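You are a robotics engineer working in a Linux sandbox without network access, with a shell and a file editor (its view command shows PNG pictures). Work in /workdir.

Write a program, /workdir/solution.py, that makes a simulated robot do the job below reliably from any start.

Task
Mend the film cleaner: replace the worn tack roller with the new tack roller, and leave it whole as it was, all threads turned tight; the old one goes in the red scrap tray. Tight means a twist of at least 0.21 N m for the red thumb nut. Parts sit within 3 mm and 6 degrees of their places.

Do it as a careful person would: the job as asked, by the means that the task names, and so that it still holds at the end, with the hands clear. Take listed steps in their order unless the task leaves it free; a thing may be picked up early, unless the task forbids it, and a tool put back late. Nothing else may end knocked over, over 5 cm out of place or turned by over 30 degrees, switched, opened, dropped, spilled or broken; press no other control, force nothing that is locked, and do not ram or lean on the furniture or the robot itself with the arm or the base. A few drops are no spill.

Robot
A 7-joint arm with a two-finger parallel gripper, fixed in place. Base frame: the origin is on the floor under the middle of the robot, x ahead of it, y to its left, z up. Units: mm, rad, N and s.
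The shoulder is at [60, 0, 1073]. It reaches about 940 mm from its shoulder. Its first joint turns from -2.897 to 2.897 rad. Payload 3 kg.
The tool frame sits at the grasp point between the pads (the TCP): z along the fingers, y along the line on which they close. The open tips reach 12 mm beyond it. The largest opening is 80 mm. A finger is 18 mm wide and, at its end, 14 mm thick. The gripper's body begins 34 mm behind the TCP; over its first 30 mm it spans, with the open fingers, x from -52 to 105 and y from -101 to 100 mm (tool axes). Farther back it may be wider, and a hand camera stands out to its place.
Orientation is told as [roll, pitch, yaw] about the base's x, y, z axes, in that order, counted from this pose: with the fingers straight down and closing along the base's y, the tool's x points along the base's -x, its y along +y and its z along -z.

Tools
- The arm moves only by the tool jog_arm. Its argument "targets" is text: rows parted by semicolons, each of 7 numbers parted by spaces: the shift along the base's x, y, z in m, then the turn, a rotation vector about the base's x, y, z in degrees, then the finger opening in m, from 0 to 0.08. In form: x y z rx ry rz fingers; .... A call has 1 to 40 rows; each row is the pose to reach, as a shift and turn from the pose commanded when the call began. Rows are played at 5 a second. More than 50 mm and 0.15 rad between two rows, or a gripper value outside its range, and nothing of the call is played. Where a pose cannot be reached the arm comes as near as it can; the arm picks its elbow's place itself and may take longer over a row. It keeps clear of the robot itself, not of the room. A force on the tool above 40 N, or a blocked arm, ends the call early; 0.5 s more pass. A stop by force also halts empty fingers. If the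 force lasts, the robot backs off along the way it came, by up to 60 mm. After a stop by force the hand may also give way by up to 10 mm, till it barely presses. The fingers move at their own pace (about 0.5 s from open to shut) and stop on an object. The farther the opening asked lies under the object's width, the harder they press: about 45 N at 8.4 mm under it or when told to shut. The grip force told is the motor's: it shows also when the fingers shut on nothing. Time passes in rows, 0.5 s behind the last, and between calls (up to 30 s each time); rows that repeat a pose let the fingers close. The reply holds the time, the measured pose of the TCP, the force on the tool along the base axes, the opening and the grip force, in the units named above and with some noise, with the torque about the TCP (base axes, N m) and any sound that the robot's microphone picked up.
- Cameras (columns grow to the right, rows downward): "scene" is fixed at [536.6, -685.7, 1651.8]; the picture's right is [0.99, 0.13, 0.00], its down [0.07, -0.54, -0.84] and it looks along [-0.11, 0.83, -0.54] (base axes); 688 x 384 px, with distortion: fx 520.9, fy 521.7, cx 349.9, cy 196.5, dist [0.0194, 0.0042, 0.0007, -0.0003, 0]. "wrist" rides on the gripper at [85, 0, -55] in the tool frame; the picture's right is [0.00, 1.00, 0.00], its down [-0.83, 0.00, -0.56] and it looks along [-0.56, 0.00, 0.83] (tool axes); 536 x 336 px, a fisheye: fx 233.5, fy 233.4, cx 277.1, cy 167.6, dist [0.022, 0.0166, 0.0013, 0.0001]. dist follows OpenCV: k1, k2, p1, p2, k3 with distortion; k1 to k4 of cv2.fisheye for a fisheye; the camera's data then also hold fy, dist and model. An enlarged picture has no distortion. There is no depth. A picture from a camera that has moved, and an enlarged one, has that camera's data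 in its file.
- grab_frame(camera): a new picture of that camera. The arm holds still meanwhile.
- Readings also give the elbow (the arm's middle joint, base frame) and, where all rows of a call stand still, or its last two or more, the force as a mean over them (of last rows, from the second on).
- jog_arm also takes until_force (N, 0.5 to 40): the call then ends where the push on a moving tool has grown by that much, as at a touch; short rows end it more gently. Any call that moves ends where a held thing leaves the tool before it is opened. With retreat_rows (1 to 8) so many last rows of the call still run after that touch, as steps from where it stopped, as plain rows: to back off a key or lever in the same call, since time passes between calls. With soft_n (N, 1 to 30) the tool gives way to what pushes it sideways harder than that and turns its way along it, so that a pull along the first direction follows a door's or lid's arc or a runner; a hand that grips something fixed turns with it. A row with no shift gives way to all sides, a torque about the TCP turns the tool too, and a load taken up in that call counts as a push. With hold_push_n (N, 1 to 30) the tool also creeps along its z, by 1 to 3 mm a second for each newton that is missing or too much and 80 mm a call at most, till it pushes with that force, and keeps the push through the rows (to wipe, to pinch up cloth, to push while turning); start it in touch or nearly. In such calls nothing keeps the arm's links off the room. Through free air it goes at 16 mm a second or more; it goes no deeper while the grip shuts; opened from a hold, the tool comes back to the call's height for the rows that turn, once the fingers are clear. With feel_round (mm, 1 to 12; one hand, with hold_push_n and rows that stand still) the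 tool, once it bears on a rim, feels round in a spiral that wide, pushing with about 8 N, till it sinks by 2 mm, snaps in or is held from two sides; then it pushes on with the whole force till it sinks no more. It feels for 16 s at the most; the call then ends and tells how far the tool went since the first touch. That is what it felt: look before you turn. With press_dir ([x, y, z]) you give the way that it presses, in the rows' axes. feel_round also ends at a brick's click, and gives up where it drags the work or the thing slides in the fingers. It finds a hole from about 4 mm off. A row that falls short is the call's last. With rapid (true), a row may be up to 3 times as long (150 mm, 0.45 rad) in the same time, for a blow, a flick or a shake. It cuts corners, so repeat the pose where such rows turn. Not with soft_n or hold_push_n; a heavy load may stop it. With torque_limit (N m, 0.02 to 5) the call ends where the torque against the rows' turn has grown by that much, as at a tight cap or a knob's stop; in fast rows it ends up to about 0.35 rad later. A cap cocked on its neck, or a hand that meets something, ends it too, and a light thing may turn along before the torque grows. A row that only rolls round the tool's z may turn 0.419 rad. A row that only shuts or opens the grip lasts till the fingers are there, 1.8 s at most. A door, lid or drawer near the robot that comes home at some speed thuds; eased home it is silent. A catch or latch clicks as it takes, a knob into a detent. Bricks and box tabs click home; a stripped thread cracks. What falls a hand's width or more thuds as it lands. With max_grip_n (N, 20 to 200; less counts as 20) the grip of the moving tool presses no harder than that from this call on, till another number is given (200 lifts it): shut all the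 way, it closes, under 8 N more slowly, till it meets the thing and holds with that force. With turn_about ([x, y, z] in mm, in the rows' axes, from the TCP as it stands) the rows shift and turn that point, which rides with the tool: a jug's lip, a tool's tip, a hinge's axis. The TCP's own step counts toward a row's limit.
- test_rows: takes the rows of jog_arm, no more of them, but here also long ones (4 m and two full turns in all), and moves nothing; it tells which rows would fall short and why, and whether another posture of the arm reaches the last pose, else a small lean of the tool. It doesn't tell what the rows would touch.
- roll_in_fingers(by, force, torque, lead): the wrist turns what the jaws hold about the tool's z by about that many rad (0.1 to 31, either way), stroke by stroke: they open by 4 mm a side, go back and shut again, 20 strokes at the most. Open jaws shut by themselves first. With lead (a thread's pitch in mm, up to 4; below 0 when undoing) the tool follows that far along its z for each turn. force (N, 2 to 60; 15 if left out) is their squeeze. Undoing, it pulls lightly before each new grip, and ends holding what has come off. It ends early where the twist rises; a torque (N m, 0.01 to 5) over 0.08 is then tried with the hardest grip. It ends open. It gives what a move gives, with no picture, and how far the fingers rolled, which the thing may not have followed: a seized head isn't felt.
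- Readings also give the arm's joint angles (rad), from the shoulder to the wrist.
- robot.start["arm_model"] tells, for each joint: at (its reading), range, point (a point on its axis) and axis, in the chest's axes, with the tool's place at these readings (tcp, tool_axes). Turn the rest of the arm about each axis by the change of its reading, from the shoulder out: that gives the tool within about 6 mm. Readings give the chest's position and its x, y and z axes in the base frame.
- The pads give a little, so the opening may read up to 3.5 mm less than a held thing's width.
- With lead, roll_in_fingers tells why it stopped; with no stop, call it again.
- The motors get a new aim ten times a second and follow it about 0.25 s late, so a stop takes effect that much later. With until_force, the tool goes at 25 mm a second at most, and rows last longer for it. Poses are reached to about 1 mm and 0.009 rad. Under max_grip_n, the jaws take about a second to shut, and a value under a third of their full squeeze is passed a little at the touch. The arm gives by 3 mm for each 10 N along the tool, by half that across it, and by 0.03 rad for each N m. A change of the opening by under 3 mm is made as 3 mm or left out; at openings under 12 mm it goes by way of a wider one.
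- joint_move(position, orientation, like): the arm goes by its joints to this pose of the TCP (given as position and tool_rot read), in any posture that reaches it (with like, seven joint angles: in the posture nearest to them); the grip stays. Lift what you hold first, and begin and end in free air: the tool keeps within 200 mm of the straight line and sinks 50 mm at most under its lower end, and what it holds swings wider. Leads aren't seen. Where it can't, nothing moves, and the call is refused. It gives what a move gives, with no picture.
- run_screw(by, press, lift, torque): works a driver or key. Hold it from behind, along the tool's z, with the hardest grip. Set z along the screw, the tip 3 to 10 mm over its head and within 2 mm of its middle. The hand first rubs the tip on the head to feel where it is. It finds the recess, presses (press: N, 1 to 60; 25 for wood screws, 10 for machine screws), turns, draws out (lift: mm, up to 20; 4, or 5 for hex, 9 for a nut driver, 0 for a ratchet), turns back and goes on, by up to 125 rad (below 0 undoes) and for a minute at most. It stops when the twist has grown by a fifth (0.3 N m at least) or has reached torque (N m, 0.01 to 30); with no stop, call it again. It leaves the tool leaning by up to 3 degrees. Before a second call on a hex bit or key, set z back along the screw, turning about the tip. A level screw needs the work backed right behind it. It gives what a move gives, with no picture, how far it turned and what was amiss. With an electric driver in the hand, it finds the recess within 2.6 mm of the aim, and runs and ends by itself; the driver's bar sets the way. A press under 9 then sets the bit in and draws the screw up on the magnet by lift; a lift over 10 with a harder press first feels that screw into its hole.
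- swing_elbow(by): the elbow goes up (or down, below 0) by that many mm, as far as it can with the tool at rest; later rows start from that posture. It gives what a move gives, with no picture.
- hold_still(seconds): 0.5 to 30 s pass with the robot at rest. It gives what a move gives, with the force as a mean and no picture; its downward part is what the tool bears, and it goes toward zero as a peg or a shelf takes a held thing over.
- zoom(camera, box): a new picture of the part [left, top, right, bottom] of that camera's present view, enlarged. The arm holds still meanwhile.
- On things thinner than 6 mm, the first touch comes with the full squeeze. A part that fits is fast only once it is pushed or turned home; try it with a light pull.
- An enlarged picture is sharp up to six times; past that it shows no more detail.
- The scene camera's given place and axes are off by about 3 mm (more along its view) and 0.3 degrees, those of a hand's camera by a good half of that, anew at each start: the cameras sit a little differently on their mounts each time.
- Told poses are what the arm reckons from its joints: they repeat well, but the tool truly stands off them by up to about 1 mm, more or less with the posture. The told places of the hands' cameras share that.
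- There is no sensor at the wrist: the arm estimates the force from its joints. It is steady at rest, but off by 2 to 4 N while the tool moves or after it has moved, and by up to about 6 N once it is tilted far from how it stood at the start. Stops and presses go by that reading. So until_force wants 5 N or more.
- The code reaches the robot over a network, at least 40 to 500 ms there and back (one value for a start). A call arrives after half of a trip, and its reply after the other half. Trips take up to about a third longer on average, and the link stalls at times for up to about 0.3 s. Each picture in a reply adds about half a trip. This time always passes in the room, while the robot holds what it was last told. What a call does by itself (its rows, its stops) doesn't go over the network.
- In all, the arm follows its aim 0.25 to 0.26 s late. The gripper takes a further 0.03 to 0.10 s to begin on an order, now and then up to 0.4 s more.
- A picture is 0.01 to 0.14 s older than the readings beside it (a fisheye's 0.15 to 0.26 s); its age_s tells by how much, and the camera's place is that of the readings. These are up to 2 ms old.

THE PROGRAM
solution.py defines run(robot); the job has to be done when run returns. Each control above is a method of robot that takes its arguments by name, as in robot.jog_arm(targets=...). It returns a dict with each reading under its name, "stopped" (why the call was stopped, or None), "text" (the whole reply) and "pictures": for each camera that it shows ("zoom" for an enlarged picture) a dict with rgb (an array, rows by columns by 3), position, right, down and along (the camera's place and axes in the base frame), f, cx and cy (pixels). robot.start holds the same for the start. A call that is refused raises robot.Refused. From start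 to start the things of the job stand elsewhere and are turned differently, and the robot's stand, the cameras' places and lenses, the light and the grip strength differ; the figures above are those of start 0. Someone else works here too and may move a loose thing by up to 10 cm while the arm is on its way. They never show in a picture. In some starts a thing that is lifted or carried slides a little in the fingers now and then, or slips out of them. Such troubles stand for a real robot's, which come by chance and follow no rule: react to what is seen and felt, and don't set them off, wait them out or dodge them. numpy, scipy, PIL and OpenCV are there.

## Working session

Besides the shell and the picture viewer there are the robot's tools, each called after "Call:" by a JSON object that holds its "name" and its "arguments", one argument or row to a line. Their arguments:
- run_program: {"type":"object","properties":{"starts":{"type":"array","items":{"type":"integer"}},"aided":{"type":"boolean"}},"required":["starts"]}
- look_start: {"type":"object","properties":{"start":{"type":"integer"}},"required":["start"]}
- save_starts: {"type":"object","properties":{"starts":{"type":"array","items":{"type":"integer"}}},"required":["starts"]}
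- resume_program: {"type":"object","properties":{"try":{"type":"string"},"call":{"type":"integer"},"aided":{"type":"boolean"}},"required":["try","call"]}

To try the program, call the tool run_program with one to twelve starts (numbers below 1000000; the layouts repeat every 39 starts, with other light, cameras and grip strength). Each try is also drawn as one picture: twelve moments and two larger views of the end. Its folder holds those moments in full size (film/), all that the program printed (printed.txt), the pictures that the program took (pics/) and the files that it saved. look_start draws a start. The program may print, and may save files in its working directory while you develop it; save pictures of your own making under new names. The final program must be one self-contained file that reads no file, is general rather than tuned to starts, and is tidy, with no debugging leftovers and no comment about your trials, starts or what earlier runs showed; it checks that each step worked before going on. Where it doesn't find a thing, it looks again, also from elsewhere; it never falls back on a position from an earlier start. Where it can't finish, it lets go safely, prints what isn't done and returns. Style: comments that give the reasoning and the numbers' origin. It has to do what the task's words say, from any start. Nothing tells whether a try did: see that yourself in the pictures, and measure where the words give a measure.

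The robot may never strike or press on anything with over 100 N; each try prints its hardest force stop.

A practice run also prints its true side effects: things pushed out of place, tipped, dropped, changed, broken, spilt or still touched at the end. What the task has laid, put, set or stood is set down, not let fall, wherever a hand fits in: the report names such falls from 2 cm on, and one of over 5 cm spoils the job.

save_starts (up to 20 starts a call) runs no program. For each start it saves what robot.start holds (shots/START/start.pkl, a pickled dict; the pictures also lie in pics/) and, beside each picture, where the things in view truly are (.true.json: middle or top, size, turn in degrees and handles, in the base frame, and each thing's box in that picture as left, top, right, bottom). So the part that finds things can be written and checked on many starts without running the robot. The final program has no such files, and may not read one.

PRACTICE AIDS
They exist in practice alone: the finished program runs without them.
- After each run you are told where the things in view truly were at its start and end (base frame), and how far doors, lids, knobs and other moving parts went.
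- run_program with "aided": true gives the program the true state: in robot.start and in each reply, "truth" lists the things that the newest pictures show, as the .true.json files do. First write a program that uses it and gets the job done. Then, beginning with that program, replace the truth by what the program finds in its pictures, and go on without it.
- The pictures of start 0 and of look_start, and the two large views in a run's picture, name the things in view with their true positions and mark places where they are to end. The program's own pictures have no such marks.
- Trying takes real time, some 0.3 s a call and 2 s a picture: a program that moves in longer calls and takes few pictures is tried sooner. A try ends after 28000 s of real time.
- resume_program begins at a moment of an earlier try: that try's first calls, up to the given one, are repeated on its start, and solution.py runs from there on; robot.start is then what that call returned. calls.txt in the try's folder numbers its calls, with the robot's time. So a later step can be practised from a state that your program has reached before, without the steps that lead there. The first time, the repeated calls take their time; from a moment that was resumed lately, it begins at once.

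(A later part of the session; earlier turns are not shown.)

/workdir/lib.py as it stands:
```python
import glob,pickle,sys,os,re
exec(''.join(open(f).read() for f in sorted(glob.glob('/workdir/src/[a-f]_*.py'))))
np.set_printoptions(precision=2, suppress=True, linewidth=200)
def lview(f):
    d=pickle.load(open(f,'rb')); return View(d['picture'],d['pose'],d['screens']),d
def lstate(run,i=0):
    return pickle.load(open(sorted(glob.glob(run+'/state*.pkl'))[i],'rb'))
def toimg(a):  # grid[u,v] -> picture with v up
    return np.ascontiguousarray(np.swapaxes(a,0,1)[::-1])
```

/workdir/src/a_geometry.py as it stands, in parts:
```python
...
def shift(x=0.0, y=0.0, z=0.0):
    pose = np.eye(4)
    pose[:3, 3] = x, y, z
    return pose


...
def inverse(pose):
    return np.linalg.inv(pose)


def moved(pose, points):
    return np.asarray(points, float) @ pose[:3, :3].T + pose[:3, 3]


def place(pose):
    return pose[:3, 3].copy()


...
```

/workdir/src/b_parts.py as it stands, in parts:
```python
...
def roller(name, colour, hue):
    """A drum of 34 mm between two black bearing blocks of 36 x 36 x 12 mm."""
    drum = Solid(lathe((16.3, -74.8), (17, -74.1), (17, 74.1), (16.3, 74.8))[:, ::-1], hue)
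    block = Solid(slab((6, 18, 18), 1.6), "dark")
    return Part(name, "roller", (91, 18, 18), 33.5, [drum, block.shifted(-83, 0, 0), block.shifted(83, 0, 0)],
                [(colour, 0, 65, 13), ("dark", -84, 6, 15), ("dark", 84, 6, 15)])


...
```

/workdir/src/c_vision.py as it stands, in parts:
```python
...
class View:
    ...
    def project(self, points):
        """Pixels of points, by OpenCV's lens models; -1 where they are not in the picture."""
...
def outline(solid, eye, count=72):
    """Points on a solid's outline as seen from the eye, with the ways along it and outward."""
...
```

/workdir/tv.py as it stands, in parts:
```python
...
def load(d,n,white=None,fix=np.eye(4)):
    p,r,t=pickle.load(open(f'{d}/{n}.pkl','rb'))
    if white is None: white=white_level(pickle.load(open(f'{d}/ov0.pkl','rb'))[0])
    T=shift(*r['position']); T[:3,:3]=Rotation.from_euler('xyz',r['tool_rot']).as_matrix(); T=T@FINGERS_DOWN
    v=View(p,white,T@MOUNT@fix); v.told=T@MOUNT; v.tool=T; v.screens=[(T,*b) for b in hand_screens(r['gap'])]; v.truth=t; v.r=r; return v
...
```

View /workdir/pics/m1.png

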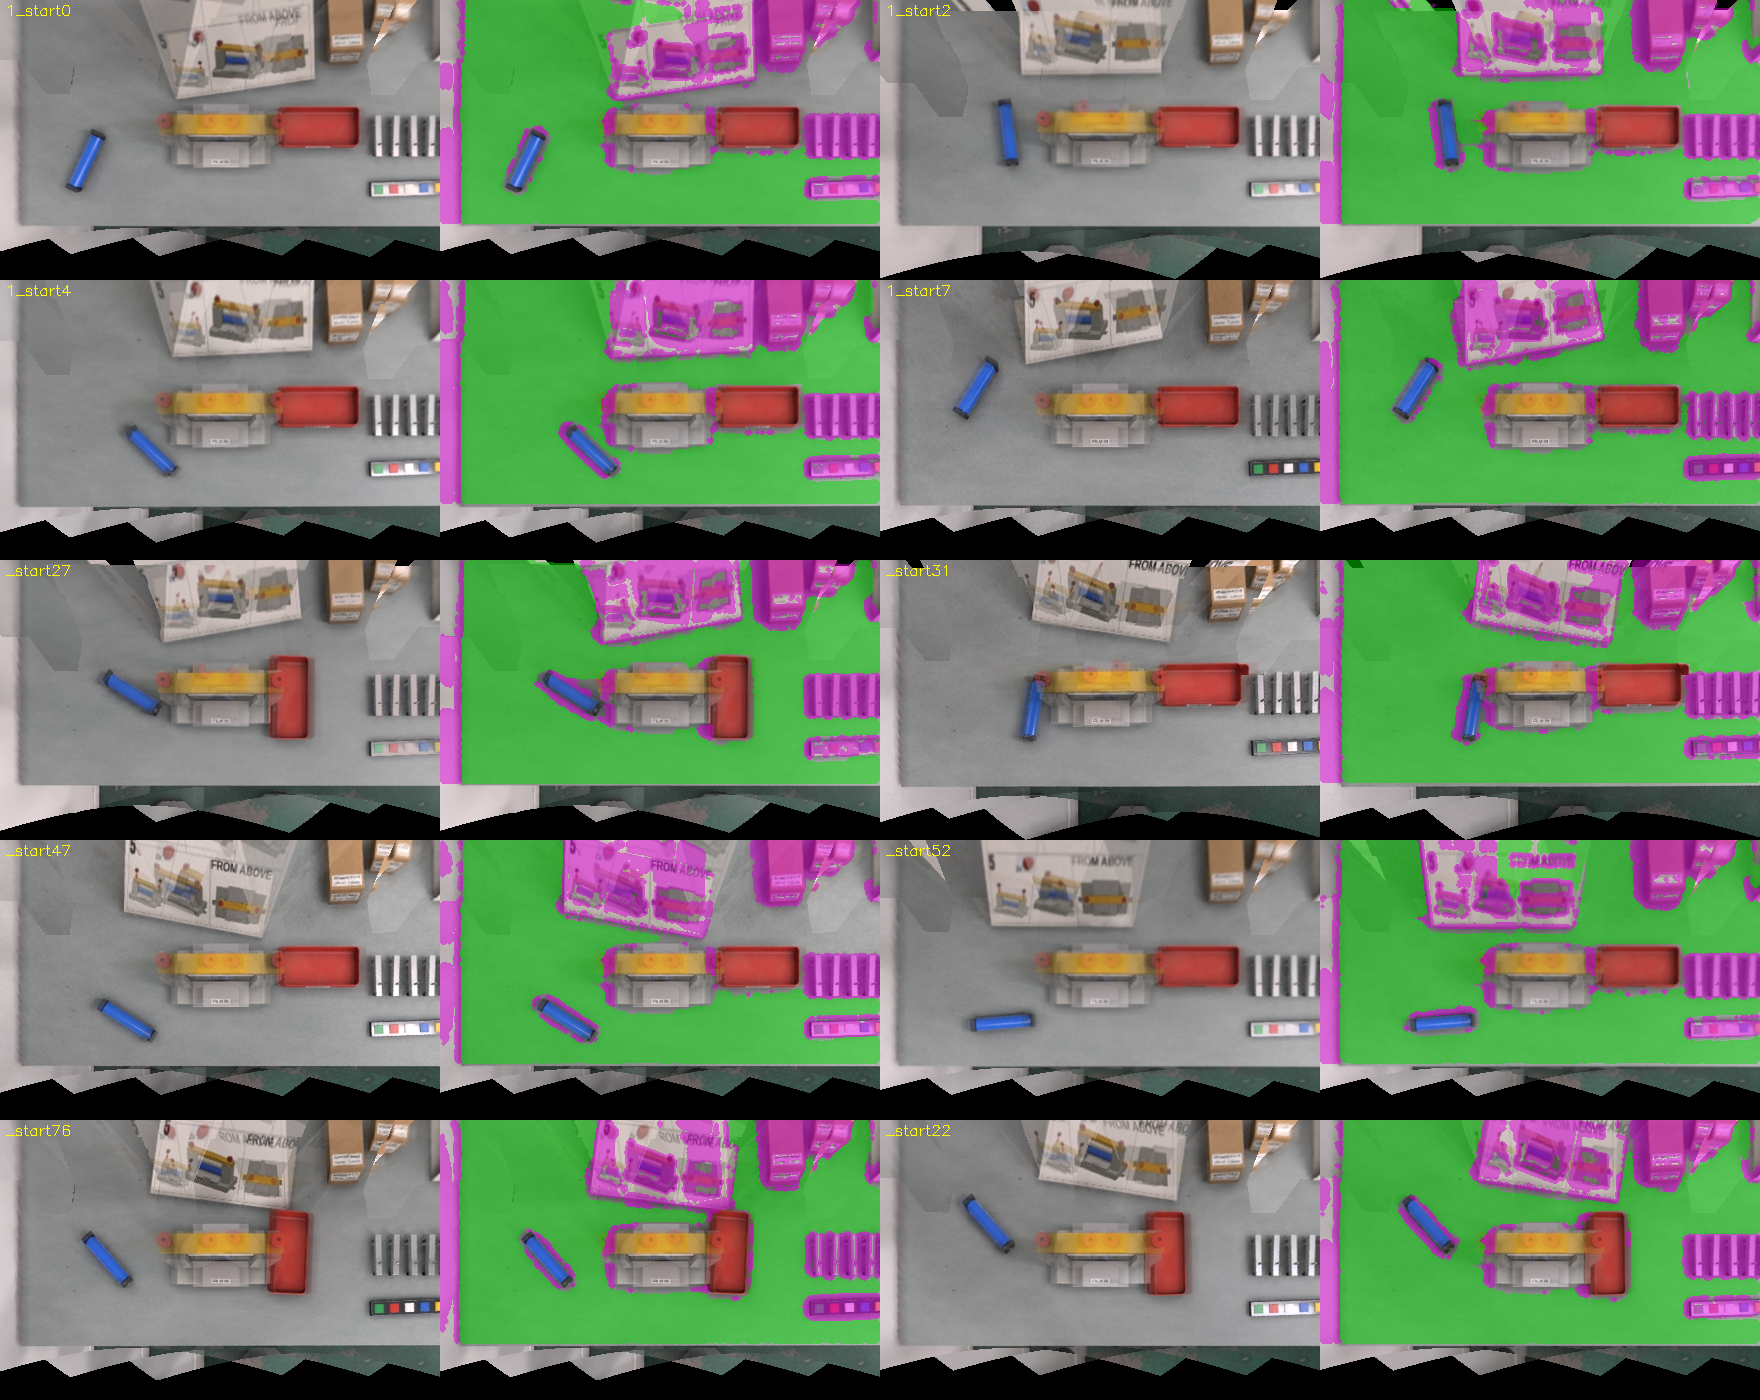

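```bash
cd /workdir; head -24 runs/021_start27/log.txt | cut -c1-260; echo; sed -n 1,200p runs/021_start0/log.txt | cut -c1-250
```

```text
   76.8 #37 measure_machine [540.91 561.86 739.56] -45.02376748646883 0.95 [1.06 0.9  0.14] ['T(-0 0 122 y0 t0)']
   76.8 #37  fit_lying (209.2 -6.2 19.8|r4.5 p0.4 y90.0) 0.98
   76.8 #37 spot scrap tray True (209.2 -6.2 19.8|r4.5 p0.4 y90.0) 0.98 ['T(207 -5 19 y-90 t4)']
   76.8 #37  fit_lying (-259.8 8.5 16.9|r0.0 p0.0 y148.3) 0.86
   76.8 #37 spot new tack roller True (-259.8 8.5 16.9|r0.0 p0.0 y148.3) 0.86 ['T(-262 9 18 y148 t0)']
   76.8 #37 ===== left thumb nut g
   76.8 #37 unscrew left thumb nut
   76.8 #37  route 3 182 (-112.0 0.0 182.5|r0.0 p0.0 y-32.1)
   86.0 #38  settle (-111.8 -0.0 183.1|r0.3 p-0.2 y-32.6) want (-112.0 0.0 182.5|r0.0 p0.0 y-32.1) j3 0.122
   91.2 #40  > roll_in_fingers {'by': -31, 'force': 20, 'lead': -1.25}  [] [-1.2, 3.3, -0.6] 45.6 -15.359 z 885.0 j3 0.691
  158.3 #41  > roll_in_fingers {'by': -31, 'force': 20, 'lead': -1.25}  [] [-1.6, 3.9, 0.2] 45.6 -15.708 z 888.2 j3 0.721
  234.3 #42  > roll_in_fingers {'by': -31, 'force': 20, 'lead': -1.25} it has come off its thread and is still held [] [0.8, 2.6, -1.2] 29.2 -9.425 z 894.5 j3 0.726
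  281.0 #43  close_on left thumb nut 29.2 39.9 (-112.0 -0.4 154.8|r0.4 p-0.4 y128.0)
  286.4 #46  inspect True part (-112.0 -0.0 165.7|r0.0 p0.0 y-32.1) raw (-111.8 0.1 165.7|r0.0 p0.0 y-32.1) 0.78 hold [ 0.5 -0.1  4.8] tool (-111.7 -0.4 170.4|r0.4 p-0.4 y128.0) ['T(-112 0 165 y160 t1)', 'T(112 0 137 y0 t0)']
  286.4 #46 park left thumb nut
  286.4 #46  !! park there is no free place for the left thumb nut
  286.4 #46 get_clear
  290.1 #47 park left thumb nut
  290.1 #47  !! park there is no free place for the left thumb nut
  290.1 #47 get_clear
  290.1 #47 park left thumb nut
  290.1 #47  !! park there is no free place for the left thumb nut
  290.1 #47 get_clear
  290.1 #47 park left thumb nut

   67.6 #37 measure_machine [470.22 491.35 739.04] -44.92134892427215 0.89 [-0.89  1.06 -0.59] ['T(0 -0 123 y-0 t0)']
   67.6 #37  fit_lying (291.8 27.9 16.0|r-0.1 p-0.5 y-0.0) 0.98
   67.6 #37 spot scrap tray True (291.8 27.9 16.0|r-0.1 p-0.5 y-0.0) 0.98 ['T(290 30 16 y-0 t0)']
   67.6 #37  fit_lying (-395.1 -67.8 16.2|r0.0 p0.0 y65.1) 0.88
   67.6 #37 spot new tack roller True (-395.1 -67.8 16.2|r0.0 p0.0 y65.1) 0.88 ['T(-397 -67 19 y-115 t0)']
   67.6 #37 ===== left thumb nut g
   67.6 #37 unscrew left thumb nut
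   67.6 #37  route 3 182 (-112.0 -0.0 182.5|r0.0 p0.0 y-30.2)
   86.1 #47  settle (-111.7 -0.0 182.4|r0.2 p0.2 y-30.1) want (-112.0 -0.0 182.5|r0.0 p0.0 y-30.2) j3 0.169
   90.8 #49  > roll_in_fingers {'by': -31, 'force': 20, 'lead': -1.25}  [] [1.0, 0.0, -0.5] 45.5 -15.533 z 884.7 j3 0.873
  157.3 #50  > roll_in_fingers {'by': -31, 'force': 20, 'lead': -1.25}  [] [0.3, 0.0, -0.6] 45.5 -15.708 z 888.5 j3 0.93
  233.1 #51  > roll_in_fingers {'by': -31, 'force': 20, 'lead': -1.25} it has come off its thread and is still held [] [1.0, 2.3, -1.9] 29.5 -9.425 z 895.7 j3 0.944
  280.9 #52  close_on left thumb nut 29.0 42.9 (-111.8 0.4 156.7|r0.3 p-0.8 y141.8)
  285.8 #55  inspect True part (-111.0 -0.7 164.4|r0.0 p0.0 y-30.2) raw (-110.8 -0.4 164.4|r0.0 p0.0 y-30.2) 0.84 hold [-0.9  0.2  7. ] tool (-111.7 -0.0 171.5|r0.3 p-0.8 y141.8) ['T(-112 -0 166 y168 t2)', 'T(112 -1 138 y-0 t0)']
  285.8 #55 park left thumb nut
  285.8 #55  route 3 182 (-0.9 -164.8 40.5|r0.3 p-0.8 y172.0)
  303.9 #59  inspect True part (-0.6 -164.6 33.6|r0.2 p-0.1 y0.2) raw (-0.6 -164.3 33.6|r0.2 p-0.1 y0.2) 0.85 hold [-0.7  0.1  6.9] tool (-1.4 -164.4 40.6|r0.1 p-0.7 y172.2) ['T(-2 -164 35 y198 t2)', 'T(112 -1 138 y-0 t0)']
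  303.9 #59  set_down (-0.0 -165.0 8.5|r0.0 p0.0 y-0.0)
  305.4 #61   > jog_arm {'until_force': 7} stopped in row 14: the force on the tool changed by as much as was asked; t [] [0.4, 1.0, 0.9] 29.0  z 754.5 j3 0.01
  313.1 #63  !! park a place to look from is out of reach
  313.1 #63 get_clear
  319.4 #64 pick left thumb nut 
  319.4 #64  plan_pick (-0.0 -165.0 14.5|r0.0 p0.0 y180.0) 51.2
  319.4 #64  route 3 200 (-0.0 -165.0 164.5|r0.0 p0.0 y180.0)
  322.5 #67   fit_lying (-0.4 -165.5 8.5|r0.0 p0.0 y1.4) 0.93
  322.5 #67  spot left thumb nut True (-0.4 -165.5 8.5|r0.0 p0.0 y1.4) 0.93 ['T(-0 -164 10 y198 t0)', 'T(112 -1 138 y-0 t0)']
  322.5 #67  plan_pick (-0.4 -165.5 14.5|r0.0 p0.0 y-178.6) 51.2
  322.5 #67  route 3 165 (-0.4 -165.5 59.5|r0.0 p0.0 y-178.6)
  326.5 #70  fit_lying (-0.3 -165.1 8.6|r0.0 p0.0 y172.1) 1.0
  329.1 #72  settle (-0.4 -165.0 44.2|r0.0 p0.0 y-178.3) want (-0.3 -165.1 44.6|r0.0 p0.0 y-178.6) j3 0.014
  334.5 #74  close_on left thumb nut 28.3 45.3 (-0.1 -165.1 14.6|r0.0 p0.0 y-178.7)
  336.4 #75 park left thumb nut
  336.4 #75  route 3 40 (-0.2 -165.0 39.5|r0.0 p0.0 y-0.1)
  345.9 #78  inspect True part (1.2 -165.3 33.9|r-0.1 p-0.1 y-0.2) raw (1.2 -165.6 33.9|r-0.1 p-0.1 y-0.2) 0.98 hold [-1.6  0.   5.1] tool (-0.4 -165.3 39.0|r-0.1 p-0.1 y-0.3) ['T(1 -165 34 y16 t0)', 'T(112 -1 138 y-0 t0)']
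  345.9 #78  set_down (-0.0 -165.0 8.5|r0.0 p0.0 y-0.0)
  347.6 #80   > jog_arm {'until_force': 7} stopped in row 13: the force on the tool changed by as much as was asked; t [] [0.5, 0.4, 0.7] 28.3  z 753.6 j3 0.492
  355.0 #82  route 3 159 (-1.3 -164.6 159.1|r0.2 p0.3 y0.3)
  358.6 #85   fit_lying (-0.8 -164.2 8.4|r0.0 p0.0 y2.9) 1.0
  358.6 #85  spot left thumb nut True (-0.8 -164.2 8.4|r0.0 p0.0 y2.9) 1.0 ['T(-1 -164 10 y16 t0)', 'T(112 -1 138 y-0 t0)']
  358.6 #85 ===== right thumb nut g
  358.6 #85 unscrew right thumb nut
  358.6 #85  route 3 182 (112.0 -0.0 182.5|r0.0 p0.0 y-50.0)
  362.7 #86  settle (111.7 0.0 182.5|r0.2 p0.0 y-50.1) want (112.0 -0.0 182.5|r0.0 p0.0 y-50.0) j3 0.618
  367.4 #88  > roll_in_fingers {'by': -31, 'force': 20, 'lead': -1.25}  [] [-0.6, 1.4, -0.7] 44.7 -15.725 z 884.7 j3 0.939
  441.4 #89  > roll_in_fingers {'by': -31, 'force': 20, 'lead': -1.25}  [] [-0.2, 1.0, 0.1] 44.9 -15.708 z 887.5 j3 0.918
  514.6 #90  > roll_in_fingers {'by': -31, 'force': 20, 'lead': -1.25} it has come off its thread and is still held [] [-0.1, 1.4, -1.6] 28.9 -9.25 z 894.8 j3 0.894
  561.4 #91  close_on right thumb nut 28.5 43.5 (111.5 -0.2 155.7|r0.2 p-0.2 y120.1)
  566.3 #94  inspect True part (111.2 -0.4 164.8|r0.0 p0.0 y-50.0) raw (111.5 -0.2 164.8|r0.0 p0.0 y-50.0) 0.95 hold [0.  0.  5.7] tool (111.2 -0.4 170.5|r0.2 p-0.2 y120.1) ['T(-1 -164 10 y16 t0)', 'T(112 -1 165 y165 t1)']
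  566.3 #94 park right thumb nut
  566.3 #94  route 3 180 (165.0 -135.0 39.2|r0.2 p-0.2 y170.1)
  583.6 #98  inspect True part (165.7 -135.1 34.1|r-0.0 p0.1 y0.1) raw (165.8 -134.8 34.1|r-0.0 p0.1 y0.1) 0.82 hold [-0.3  0.1  6. ] tool (165.4 -135.1 40.1|r0.2 p-0.3 y170.2) ['T(-1 -164 10 y16 t0)', 'T(165 -135 35 y215 t1)']
  583.6 #98  set_down (165.0 -135.0 8.5|r0.0 p0.0 y-0.0)
  585.3 #100   > jog_arm {'until_force': 7} stopped in row 13: the force on the tool changed by as much as was asked; t [] [-0.3, 0.9, 2.0] 28.5  z 753.8 j3 0.112
  593.0 #102  route 3 160 (165.0 -135.2 159.9|r0.1 p-0.3 y170.2)
  596.6 #105   fit_lying (164.7 -135.1 8.5|r0.0 p0.0 y-0.3) 0.93
  596.6 #105  spot right thumb nut True (164.7 -135.1 8.5|r0.0 p0.0 y-0.3) 0.93 ['T(-1 -164 10 y16 t0)', 'T(165 -134 10 y215 t0)']
  596.6 #105 ===== bridge bar g
  596.6 #105 lift_out bridge bar
  596.6 #105  route 3 178 (30.0 0.0 174.5|r0.0 p0.0 y-0.0)
  607.2 #108  seated bridge bar True (0.0 -0.1 122.7|r0.0 p-0.2 y-0.1) 0.98 ['T(0 -0 123 y-0 t0)']
  609.6 #110  settle (30.0 0.1 161.9|r0.2 p0.0 y-0.1) want (30.0 0.0 162.3|r0.0 p0.0 y-0.0) j3 0.625
  615.2 #112  close_on bridge bar 39.6 44.8 (29.6 -0.1 130.9|r0.0 p-0.3 y-0.1)
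  620.6 #115  inspect True part (0.5 -0.4 154.5|r-0.1 p0.1 y-0.2) raw (0.5 -0.6 154.5|r0.8 p0.1 y-0.3) 0.9 hold [29.   0.   8.7] tool (29.5 -0.4 163.2|r-0.1 p0.1 y-0.2) ['T(-1 0 156 y-0 t0)']
  620.6 #115 park bridge bar
  620.6 #115  route 3 181 (-181.0 -180.0 39.7|r-0.0 p0.0 y-0.0)
  628.0 #118  inspect True part (-209.7 -180.1 32.3|r-0.1 p-0.3 y0.3) raw (-209.7 -180.3 32.3|r0.1 p-0.3 y0.3) 0.86 hold [29.1  0.   8.5] tool (-180.6 -179.9 41.0|r-0.1 p-0.1 y0.3) ['T(-211 -180 33 y-0 t0)']
  628.0 #118  set_down (-210.0 -180.0 6.0|r0.0 p0.0 y-0.0)
  629.9 #120   > jog_arm {'until_force': 7} stopped in row 13: the force on the tool changed by as much as was asked; t [] [0.0, 1.0, -3.9] 39.6  z 753.9 j3 0.496
  637.5 #122  route 3 160 (-180.8 -180.1 159.7|r0.2 p0.1 y-0.1)
  641.1 #125   fit_lying (-210.3 -179.1 6.4|r0.0 p0.0 y0.2) 1.0
  641.1 #125  spot bridge bar True (-210.3 -179.1 6.4|r0.0 p0.0 y0.2) 1.0 ['T(-211 -180 7 y-0 t0)']
  641.1 #125 ===== white adhesive roll g
  641.1 #125 lift_out white adhesive roll
  641.1 #125  route 3 180 (3.0 0.0 178.0|r0.0 p-13.0 y-0.0)
  647.0 #128  seated white adhesive roll True (-2.4 0.0 98.0|r0.0 p-1.5 y-0.1) 0.69 ['T(0 -0 98 y-0 t0)']
  654.3 #134  settle (2.8 -0.1 129.2|r-0.2 p-12.8 y0.3) want (3.0 0.0 129.0|r0.0 p-13.0 y-0.0) j3 0.541
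  660.2 #136  close_on white adhesive roll 33.3 45.1 (3.2 -0.4 96.7|r0.1 p-13.0 y0.1)
  669.5 #139  inspect True part (0.1 -0.2 169.2|r0.1 p0.1 y0.2) raw (0.1 -0.4 169.2|r0.9 p0.1 y-0.0) 0.8 hold [ 2.8  0.  -1.3] tool (2.8 -0.2 168.0|r0.2 p-13.2 y0.1) ['T(0 -0 169 y-0 t0)']
  669.5 #139 park white adhesive roll
  669.5 #139  route 3 183 (152.8 -210.0 41.7|r0.2 p-13.3 y-0.0)
  676.6 #142  inspect True part (149.7 -210.2 42.9|r-0.3 p-0.0 y-0.3) raw (149.7 -210.5 42.9|r0.2 p-0.0 y-0.5) 0.75 hold [ 2.8  0.  -1.3] tool (152.5 -210.2 41.6|r-0.2 p-13.2 y-0.3) ['T(150 -210 43 y-0 t0)']
  676.6 #142  set_down (150.0 -210.0 18.0|r0.0 p0.0 y-0.0)
  678.1 #144   > jog_arm {'until_force': 7} stopped in row 12: the force on the tool changed by as much as was asked; t [] [0.4, 1.3, 1.7] 33.3  z 756.8 j3 0.33
  685.4 #146  route 3 163 (153.1 -210.1 162.6|r0.1 p-12.9 y0.2)
  689.0 #149   fit_lying (150.3 -209.2 18.1|r0.0 p0.0 y0.2) 0.54
  689.0 #149   fit_lying (137.7 -231.1 7.0|r0.0 p0.0 y158.7) 0.1
  689.0 #149  spot white adhesive roll False False 0.1 ['T(150 -209 19 y-0 t0)']
  689.0 #149  search white adhesive roll
  689.0 #149   route 3 330 (-0.0 -40.0 330.0|r0.0 p-15.0 y-90.0)
  698.2 #152    fit_lying (152.9 -210.4 18.1|r0.0 p0.0 y-179.9) 0.96
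  698.2 #152   spot white adhesive roll True (152.9 -210.4 18.1|r0.0 p0.0 y0.1) 0.96 ['T(150 -209 19 y-0 t0)']
  698.2 #152 ===== worn tack roller g
  698.2 #152 lift_out worn tack roller
  698.2 #152  route 3 330 (3.0 0.0 178.0|r0.0 p-13.0 y-0.0)
  707.7 #155  seated worn tack roller False (-1.9 0.5 58.9|r-0.0 p-0.2 y0.0) 0.75 ['T(0 -0 62 y-0 t0)']
  707.7 #155  !! lift_out the worn tack roller is not in its seat
  707.7 #155 get_clear
  709.8 #156 lift_out worn tack roller
  709.8 #156  route 3 199 (3.0 0.0 178.0|r0.0 p-13.0 y-0.0)
  712.6 #159  seated worn tack roller False (-0.8 0.2 57.6|r-0.0 p2.4 y-0.3) 0.39 ['T(0 -0 62 y-0 t0)']
  712.6 #159  !! lift_out the worn tack roller is not in its seat
  712.6 #159 get_clear
  714.7 #160 lift_out worn tack roller
  714.7 #160  route 3 200 (3.0 0.0 178.0|r0.0 p-13.0 y-0.0)
  717.5 #163  seated worn tack roller False (-0.6 0.4 57.7|r-0.0 p2.6 y-0.3) 0.39 ['T(0 -0 62 y-0 t0)']
  717.5 #163  !! lift_out the worn tack roller is not in its seat
  717.5 #163 get_clear
  719.6 #164 lift_out worn tack roller
  719.6 #164  route 3 200 (3.0 0.0 178.0|r0.0 p-13.0 y-0.0)
  722.5 #167  seated worn tack roller False (-0.7 0.3 57.4|r-0.0 p2.6 y-0.3) 0.38 ['T(0 -0 62 y-0 t0)']
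  722.5 #167  !! lift_out the worn tack roller is not in its seat
  722.5 #167 get_clear
  724.5 #168 lift_out worn tack roller
  724.5 #168  route 3 200 (3.0 0.0 178.0|r0.0 p-13.0 y-0.0)
  727.3 #171  seated worn tack roller False (-0.1 0.4 60.9|r0.0 p-0.2 y-0.1) 0.35 ['T(0 -0 62 y-0 t0)']
  727.3 #171  !! lift_out the worn tack roller is not in its seat
  727.3 #171 get_clear
  729.5 #172 lift_out worn tack roller
  729.5 #172  route 3 200 (3.0 0.0 178.0|r0.0 p-13.0 y-0.0)
  732.3 #175  seated worn tack roller True (-1.6 0.2 59.4|r0.0 p-0.1 y-0.0) 0.74 ['T(0 -0 62 y-0 t0)']
  735.5 #177  settle (2.8 0.2 92.7|r-0.1 p-13.2 y0.0) want (3.0 0.0 93.0|r0.0 p-13.0 y-0.0) j3 0.691
  741.1 #179  close_on worn tack roller 33.4 45.2 (3.1 -0.3 60.9|r-0.1 p-13.1 y0.0)
  754.6 #183  inspect True part (1.1 -0.1 168.5|r0.0 p-0.1 y-0.0) raw (1.1 -0.5 168.5|r0.3 p-0.1 y-0.0) 0.95 hold [ 2.5 -0.  -0.7] tool (3.6 -0.1 167.8|r-0.1 p-13.2 y0.0) ['T(0 -0 169 y-0 t0)']
  754.6 #183 scrap worn tack roller
  754.6 #183  plan_scrapping (291.7 18.9 24.8|r-6.1 p-0.5 y-0.0) (294.7 18.9 24.8|r-6.3 p-13.4 y1.4)
  754.6 #183   !! plan_scrapping the hand has no room at the tray
  754.6 #183  !! scrap the hand has no room at the tray
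  754.6 #183 get_clear
  757.5 #184 get_clear
  758.4 #185 park worn tack roller
  758.4 #185  route 3 200 (317.5 -120.0 42.3|r-0.1 p-13.1 y0.0)
  766.1 #188  inspect True part (314.8 -119.8 42.5|r0.0 p-0.7 y-0.3) raw (314.8 -120.2 42.5|r0.2 p-0.7 y-0.3) 0.95 hold [ 2.5 -0.  -0.6] tool (317.3 -119.8 41.9|r-0.1 p-13.0 y-0.3) ['T(315 -120 43 y-0 t1)']
  766.1 #188  set_down (315.0 -120.0 18.0|r0.0 p0.0 y-0.0)
  767.6 #190   > jog_arm {'until_force': 7} stopped in row 13: the force on the tool changed by as much as was asked; t [] [0.0, 1.1, 0.1] 33.4  z 757.2 j3 0.475
  775.0 #192  route 3 163 (317.7 -120.5 162.8|r-0.2 p-12.3 y0.3)
  778.6 #195   fit_lying (315.2 -120.0 17.8|r0.0 p0.0 y0.2) 0.61
  778.6 #195  spot worn tack roller True (315.2 -120.0 17.8|r0.0 p0.0 y0.2) 0.61 ['T(315 -120 19 y-0 t0)']
  778.6 #195 route 3 330 (0.0 -120.0 330.0|r0.0 p-15.0 y-90.0)
  786.5 #196 end; real 575 cpu 11
```

```bash
cd /workdir; grep -n -A8 "===== right thumb" runs/021_start22/log.txt | cut -c1-330; echo; grep -A22 "===== worn" runs/021_start4/log.txt | cut -c1-330; echo;  grep -A12 "===== worn" runs/021_start7/log.txt | cut -c1-250; grep -A12 "===== worn" runs/021_start2/log.txt | cut -c1-250; echo; grep -h "out of reach" runs/021*/log.txt | cut -c1-220 | awk '{print $1,$2,$15,$16,$17,$18,$19,$20,$21,$22,$23,$24,$25,$26,$27,$28,$29,$30}' | head -40
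```

```text
23:  288.0 #56 ===== right thumb nut g
24-  288.0 #56 unscrew right thumb nut
25-  288.0 #56  route 3 182 (112.0 0.0 182.5|r0.0 p0.0 y-44.7)
26-  288.0 #57  > jog_arm {}  ['out of reach, approached as far as the arm can: row 6 (row 6: joint 2, 7 at its end (1 is at the shoulder); short by 4.0 mm and 0.035 rad)'] [0.6, 0.3, 0.5] 51.4  z 922.9 j3 1.754
27-  290.0 #57  !! unscrew the arm does not reach the place
28-  290.0 #57 get_clear
29-  291.4 #58 unscrew right thumb nut
30-  291.4 #58  route 3 199 (112.0 0.0 182.5|r0.0 p0.0 y-44.7)
31-  291.4 #59  > jog_arm {}  ['out of reach, approached as far as the arm can: row 4 (row 4: joint 2, 7 at its end (1 is at the shoulder); short by 6.0 mm and 0.07 rad)'] [0.2, -1.2, -0.2] 51.4  z 940.6 j3 1.808

  645.2 #132 ===== worn tack roller g
  645.2 #132 lift_out worn tack roller
  645.2 #132  route 3 331 (3.0 0.0 178.0|r0.0 p-13.0 y-0.0)
  654.1 #135  seated worn tack roller True (-1.5 0.6 59.1|r-0.0 p-0.1 y0.1) 0.74 ['T(0 -0 61 y0 t0)']
  655.9 #136  settle (2.8 -0.0 93.6|r0.1 p-12.9 y-0.3) want (3.0 0.0 93.0|r0.0 p-13.0 y-0.0) j3 0.408
  661.8 #138  close_on worn tack roller 33.6 42.8 (3.1 -0.1 61.0|r0.2 p-12.9 y-0.0)
  674.9 #142  inspect True part (0.6 -0.1 168.0|r-0.1 p-0.8 y0.0) raw (0.6 -0.4 168.0|r0.3 p-0.8 y-0.1) 0.82 hold [ 2.5  0.  -0.4] tool (3.1 -0.1 167.6|r0.1 p-12.9 y-0.0) ['T(0 -0 168 y0 t1)']
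  674.9 #142 scrap worn tack roller
  674.9 #142  plan_scrapping (291.6 18.9 25.1|r-6.5 p0.2 y0.1) (294.0 18.9 24.7|r-6.5 p-11.8 y1.5)
  674.9 #142  route 3 185 (294.0 18.9 154.7|r-6.5 p-11.8 y1.5)
  680.8 #145  spot scrap tray False False 0.82 ['T(291 30 15 y0 t0)']
  680.8 #145  search scrap tray
  680.8 #145   route 5 330 (0.0 -40.0 330.0|r0.0 p-15.0 y-90.0)
  680.8 #146   > jog_arm {}  ['out of reach, approached as far as the arm can: row 9 (row 9: the arm is stretched; short by 11.0 mm and 0.0 rad)'] [0.9, 1.3, -2.3] 33.6  z 1054.7 j3 0.271
  683.7 #147   > jog_arm {}  ['out of reach, approached as far as the arm can: row 1 (row 1: the arm is stretched; short by 25.0 mm and 0.0 rad)'] [0.8, 0.9, -2.0] 33.6  z 1053.7 j3 0.147
  685.1 #147   !! search the arm does not reach the place
  685.1 #147  !! scrap the arm does not reach the place
  685.1 #147 get_clear
  685.1 #147 scrap worn tack roller
  685.1 #147  plan_scrapping (291.6 18.9 25.1|r-6.5 p0.2 y0.1) (294.0 18.9 24.7|r-6.5 p-11.8 y1.5)
  685.1 #147  route 5 314 (294.0 18.9 154.7|r-6.5 p-11.8 y1.5)
  693.6 #150  spot scrap tray False False 0.82 ['T(291 30 15 y0 t0)']
  693.6 #150  search scrap tray

  665.5 #134 ===== worn tack roller g
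  665.5 #134 lift_out worn tack roller
  665.5 #134  route 3 330 (3.0 0.0 178.0|r0.0 p-13.0 y-0.0)
  675.1 #137  seated worn tack roller True (-0.4 0.3 60.8|r0.0 p0.4 y0.0) 0.4 ['T(1 -0 61 y-0 t0)']
  677.2 #138  settle (3.3 0.2 93.0|r-0.1 p-13.0 y0.1) want (3.0 0.0 93.0|r0.0 p-13.0 y-0.0) j3 0.513
  682.8 #140  close_on worn tack roller 33.6 41.9 (2.9 0.2 61.2|r-0.2 p-13.0 y0.1)
  696.4 #144  inspect True part (0.2 0.3 168.6|r0.1 p1.2 y0.1) raw (0.2 0.1 168.6|r0.4 p1.2 y0.1) 0.84 hold [ 2.9 -0.  -0.6] tool (3.1 0.3 167.9|r-0.1 p-13.0 y0.1) ['T(1 -0 168 y-0 t1)']
  696.4 #144 scrap worn tack roller
  696.4 #144  plan_scrapping (290.3 28.8 25.8|r11.2 p-1.2 y-179.5) (287.4 28.8 27.8|r1.2 p-1.2 y-179.5)
  696.4 #144  park worn tack roller (-33.8 -727.5 -737.6|r-10.0 p0.0 y44.9)
  696.4 #144   !! park there is no free place for the worn tack roller
  696.4 #144  !! scrap there is no free place for the worn tack roller
  696.4 #144 get_clear
  656.2 #137 ===== worn tack roller g
  656.2 #137 lift_out worn tack roller
  656.2 #137  route 3 180 (3.0 0.0 178.0|r0.0 p-13.0 y-0.0)
  663.7 #140  seated worn tack roller False (-1.7 0.2 56.9|r0.0 p1.5 y0.1) 0.69 ['T(0 1 61 y-0 t0)']
  663.7 #140  !! lift_out the worn tack roller is not in its seat
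  663.7 #140 get_clear
  665.8 #141 lift_out worn tack roller
  665.8 #141  route 3 200 (3.0 0.0 178.0|r0.0 p-13.0 y-0.0)
  668.7 #144  seated worn tack roller True (-1.6 -0.0 59.4|r-0.0 p0.4 y-0.0) 0.72 ['T(0 1 61 y-0 t0)']
  670.8 #145  settle (2.9 0.3 92.4|r0.2 p-13.2 y-0.1) want (3.0 0.0 93.0|r0.0 p-13.0 y-0.0) j3 0.325
  676.4 #147  close_on worn tack roller 33.7 36.8 (2.7 0.2 61.2|r0.1 p-13.1 y-0.1)
  689.9 #151  inspect True part (1.1 0.4 167.7|r0.1 p1.3 y-0.0) raw (1.1 0.2 167.7|r0.4 p1.3 y-0.1) 0.91 hold [ 2.5  0.  -0. ] tool (3.6 0.4 167.6|r0.2 p-13.2 y-0.1) ['T(2 1 168 y-0 t2)']
  689.9 #151 scrap worn tack roller

313.1 #63                
288.0 #57 can: row 6 (row 6: joint 2, 7 at its end (1 is at the shoulder);
291.4 #59 can: row 4 (row 4: joint 2, 7 at its end (1 is at the shoulder);
292.8 #60 can: row 4 (row 4: joint 2, 7 at its end (1 is at the shoulder);
294.3 #61 can: row 4 (row 4: joint 2, 7 at its end (1 is at the shoulder);
295.8 #62 can: row 4 (row 4: joint 2, 7 at its end (1 is at the shoulder);
297.2 #63 can: row 3 (row 3: joint 2, 7 at its end (1 is at the shoulder);
298.5 #64 can: row 11 (row 11: joint 2, 7 at its end (1 is at the shoulder);
680.8 #146 can: row 9 (row 9: the arm is stretched; short by 11.0 mm and 0.0 rad)']
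683.7 #147 can: row 1 (row 1: the arm is stretched; short by 25.0 mm and 0.0 rad)']
693.6 #151 can: row 9 (row 9: the arm is stretched; short by 13.0 mm and 0.0 rad)']
696.4 #152 can: row 1 (row 1: the arm is stretched; short by 24.0 mm and 0.0 rad)']
706.0 #156 can: row 9 (row 9: the arm is stretched; short by 13.0 mm and 0.0 rad)']
708.8 #157 can: row 1 (row 1: the arm is stretched; short by 24.0 mm and 0.0 rad)']
718.4 #161 can: row 9 (row 9: the arm is stretched; short by 13.0 mm and 0.0 rad)']
721.2 #162 can: row 1 (row 1: the arm is stretched; short by 25.0 mm and 0.0 rad)']
731.1 #166 can: row 9 (row 9: the arm is stretched; short by 13.0 mm and 0.0 rad)']
733.9 #167 can: row 1 (row 1: the arm is stretched; short by 25.0 mm and 0.0 rad)']
743.2 #171 can: row 9 (row 9: the arm is stretched; short by 13.0 mm and 0.0 rad)']
746.0 #172 can: row 1 (row 1: the arm is stretched; short by 25.0 mm and 0.0 rad)']
```

```bash
cd /workdir; python -c "
import pickle
s=pickle.load(open('shots/0/start.pkl','rb'))
import pprint; pprint.pprint(s['arm_model'],width=200)
print(s['text'][:1500])
"; cat tv.py | head -60
```

```text
{'at': [1.14494, -0.62169, 0.4859, 2.54364, 0.29828, 1.17932, 1.43379],
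 'axis': [[0.0, 0.0, 1.0], [-0.9107, 0.4131, 0.0], [-0.2406, -0.5304, 0.8129], [-0.9621, 0.0196, -0.272], [0.1266, 0.9155, -0.3819], [-0.9906, 0.1368, -0.0004], [0.0003, -0.0004, -1.0]],
 'point': [[60.0, 0.0, 0.0], [60.0, 0.0, 0.0], [-16.0, -167.6, 256.9], [-26.6, -97.7, 299.4], [2.1, 287.0, 225.6], [2.1, 287.0, 225.6], [14.1, 374.1, 118.5]],
 'range': [[-2.86234, 2.86234], [-1.72788, 1.72788], [-2.86234, 2.86234], [0.10472, 3.03687], [-2.86234, 2.86234], [-0.57596, 3.12414], [-3.64774, 2.07694]],
 'slides': [False, False, False, False, False, False, False],
 'tcp': [14.2, 374.1, 18.5],
 'tool_axes': [[-1.0, 0.0003, -0.0003], [0.0003, 1.0, -0.0004], [0.0003, -0.0004, -1.0]]}
t: 0.0
position: [14.3, 374.2, 1091.6]
tool_rot: [0.0, 0.0, 0.0]
force: [0.0, 0.1, 0.1]
wrist_torque: [-0.02, 0.0, -0.01]
finger_gap: 80.0
grip_force: 0.1
joint angles: [1.145, -0.621, 0.485, 2.543, 0.298, 1.18, 1.435]
elbow: [-27.2, -98.0, 1372.1]
chest position: [0.1, 0.1, 1073.1]
chest axes: [[1.0, 0.0, 0.0], [0.0, 1.0, 0.0], [0.0, 0.0, 1.0]]
import pickle,glob,time,sys
for f in ('a_geometry','b_parts','c_vision'): exec(open(f'src/{f}.py').read())
np.set_printoptions(precision=2,suppress=True,linewidth=200)
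def load(d,n,white=None,fix=np.eye(4)):
    p,r,t=pickle.load(open(f'{d}/{n}.pkl','rb'))
    if white is None: white=white_level(pickle.load(open(f'{d}/ov0.pkl','rb'))[0])
    T=shift(*r['position']); T[:3,:3]=Rotation.from_euler('xyz',r['tool_rot']).as_matrix(); T=T@FINGERS_DOWN
    v=View(p,white,T@MOUNT@fix); v.told=T@MOUNT; v.tool=T; v.screens=[(T,*b) for b in hand_screens(r['gap'])]; v.truth=t; v.r=r; return v
def tpose(t,name,k=0):
    x=[a for a in t if a['name'].startswith(name) and 'centre' in a]
    return level(x[k]['centre'],x[k]['yaw']*DEG) if len(x)>k else None
def draw(v,solids,pose,s=2):
    im=cv2.resize(v.picture['rgb'],None,fx=s,fy=s,interpolation=cv2.INTER_CUBIC); eye=moved(inverse(pose),place(v.pose))
    for so in solids:
        for q in v.project(moved(pose,outline(so,eye)[0])):
            if q[0]>=0: cv2.circle(im,tuple(np.round(((q+.5)*s-.5)*16).astype(int)),14,(0,255,0),-1,cv2.LINE_AA,4)
    return im
def sheet(ims,cols,out='pics/v.png',w=None):
    if w: ims=[cv2.resize(i,(w,int(w*i.shape[0]/i.shape[1])),interpolation=cv2.INTER_AREA) for i in ims]
    h=max(i.shape[0] for i in ims); w=max(i.shape[1] for i in ims); W=np.zeros((h*((len(ims)+cols-1)//cols),w*cols,3),np.uint8)
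    for k,i in enumerate(ims): W[h*(k//cols):h*(k//cols)+i.shape[0],w*(k%cols):w*(k%cols)+i.shape[1]]=i
    cv2.imwrite(out,W[...,::-1])
```

```bash
cd /workdir; cat >> lib.py <<'E'
def draw(v,solids,pose,s=2,crop=None,col=(0,255,0),im=None):
    if im is None: im=cv2.resize(v.picture['rgb'],None,fx=s,fy=s,interpolation=cv2.INTER_CUBIC)
    eye=moved(inverse(pose),place(v.pose))
    for so in solids:
        for q in v.project(moved(pose,outline(so,eye)[0])):
            if q[0]>=0: cv2.circle(im,tuple(np.round(((q+.5)*s-.5)*16).astype(int)),12,col,-1,cv2.LINE_AA,4)
    return im if crop is None else im[crop[1]*s:crop[3]*s,crop[0]*s:crop[2]*s]
def sheet(ims,cols,out='pics/v.png',w=None):
    if w: ims=[cv2.resize(i,(w,int(w*i.shape[0]/i.shape[1])),interpolation=cv2.INTER_AREA) for i in ims]
    h=max(i.shape[0] for i in ims); w=max(i.shape[1] for i in ims); W=np.zeros((h*((len(ims)+cols-1)//cols),w*cols,3),np.uint8)
    for k,i in enumerate(ims): W[h*(k//cols):h*(k//cols)+i.shape[0],w*(k%cols):w*(k%cols)+i.shape[1]]=i
    cv2.imwrite(out,W[...,::-1])
E
cat > m2.py <<'E'
from lib import *
R=roller('r','white','any')
ims=[]
for run,n,p in ((0,128,(0,0,97)),(0,149,(150,-209.5,18)),(0,155,(0,0,61)),(0,159,(0,0,61)),(4,145,None),(7,137,(0,0,61))):
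    v,d=lview(f'runs/021_start{run}/v{n:04d}.pkl')
    ims.append(draw(v,R.solids if p else [],d['frame']@shift(*(p or (0,0,0))),2,(90,0,460,336)))
sheet(ims,3,w=600)
E
python m2.py; grep -o "^.\{14\}\|j3 [-0-9.]*" runs/021_start22/log.txt | paste -s | grep -o "#[0-9]*[^#]*j3 [-0-9.]*" | head -20
```

```text
#38  s	j3 -0.093
#40  >	j3 0.792
#41  >	j3 0.824
#42  >	j3 0.84
#51   	j3 1.185
#57  >	j3 1.754
#59  >	j3 1.808
#60  >	j3 1.808
#61  >	j3 1.812
#62  >	j3 1.812
#63  >	j3 1.815
#64 > 	j3 2.169
```

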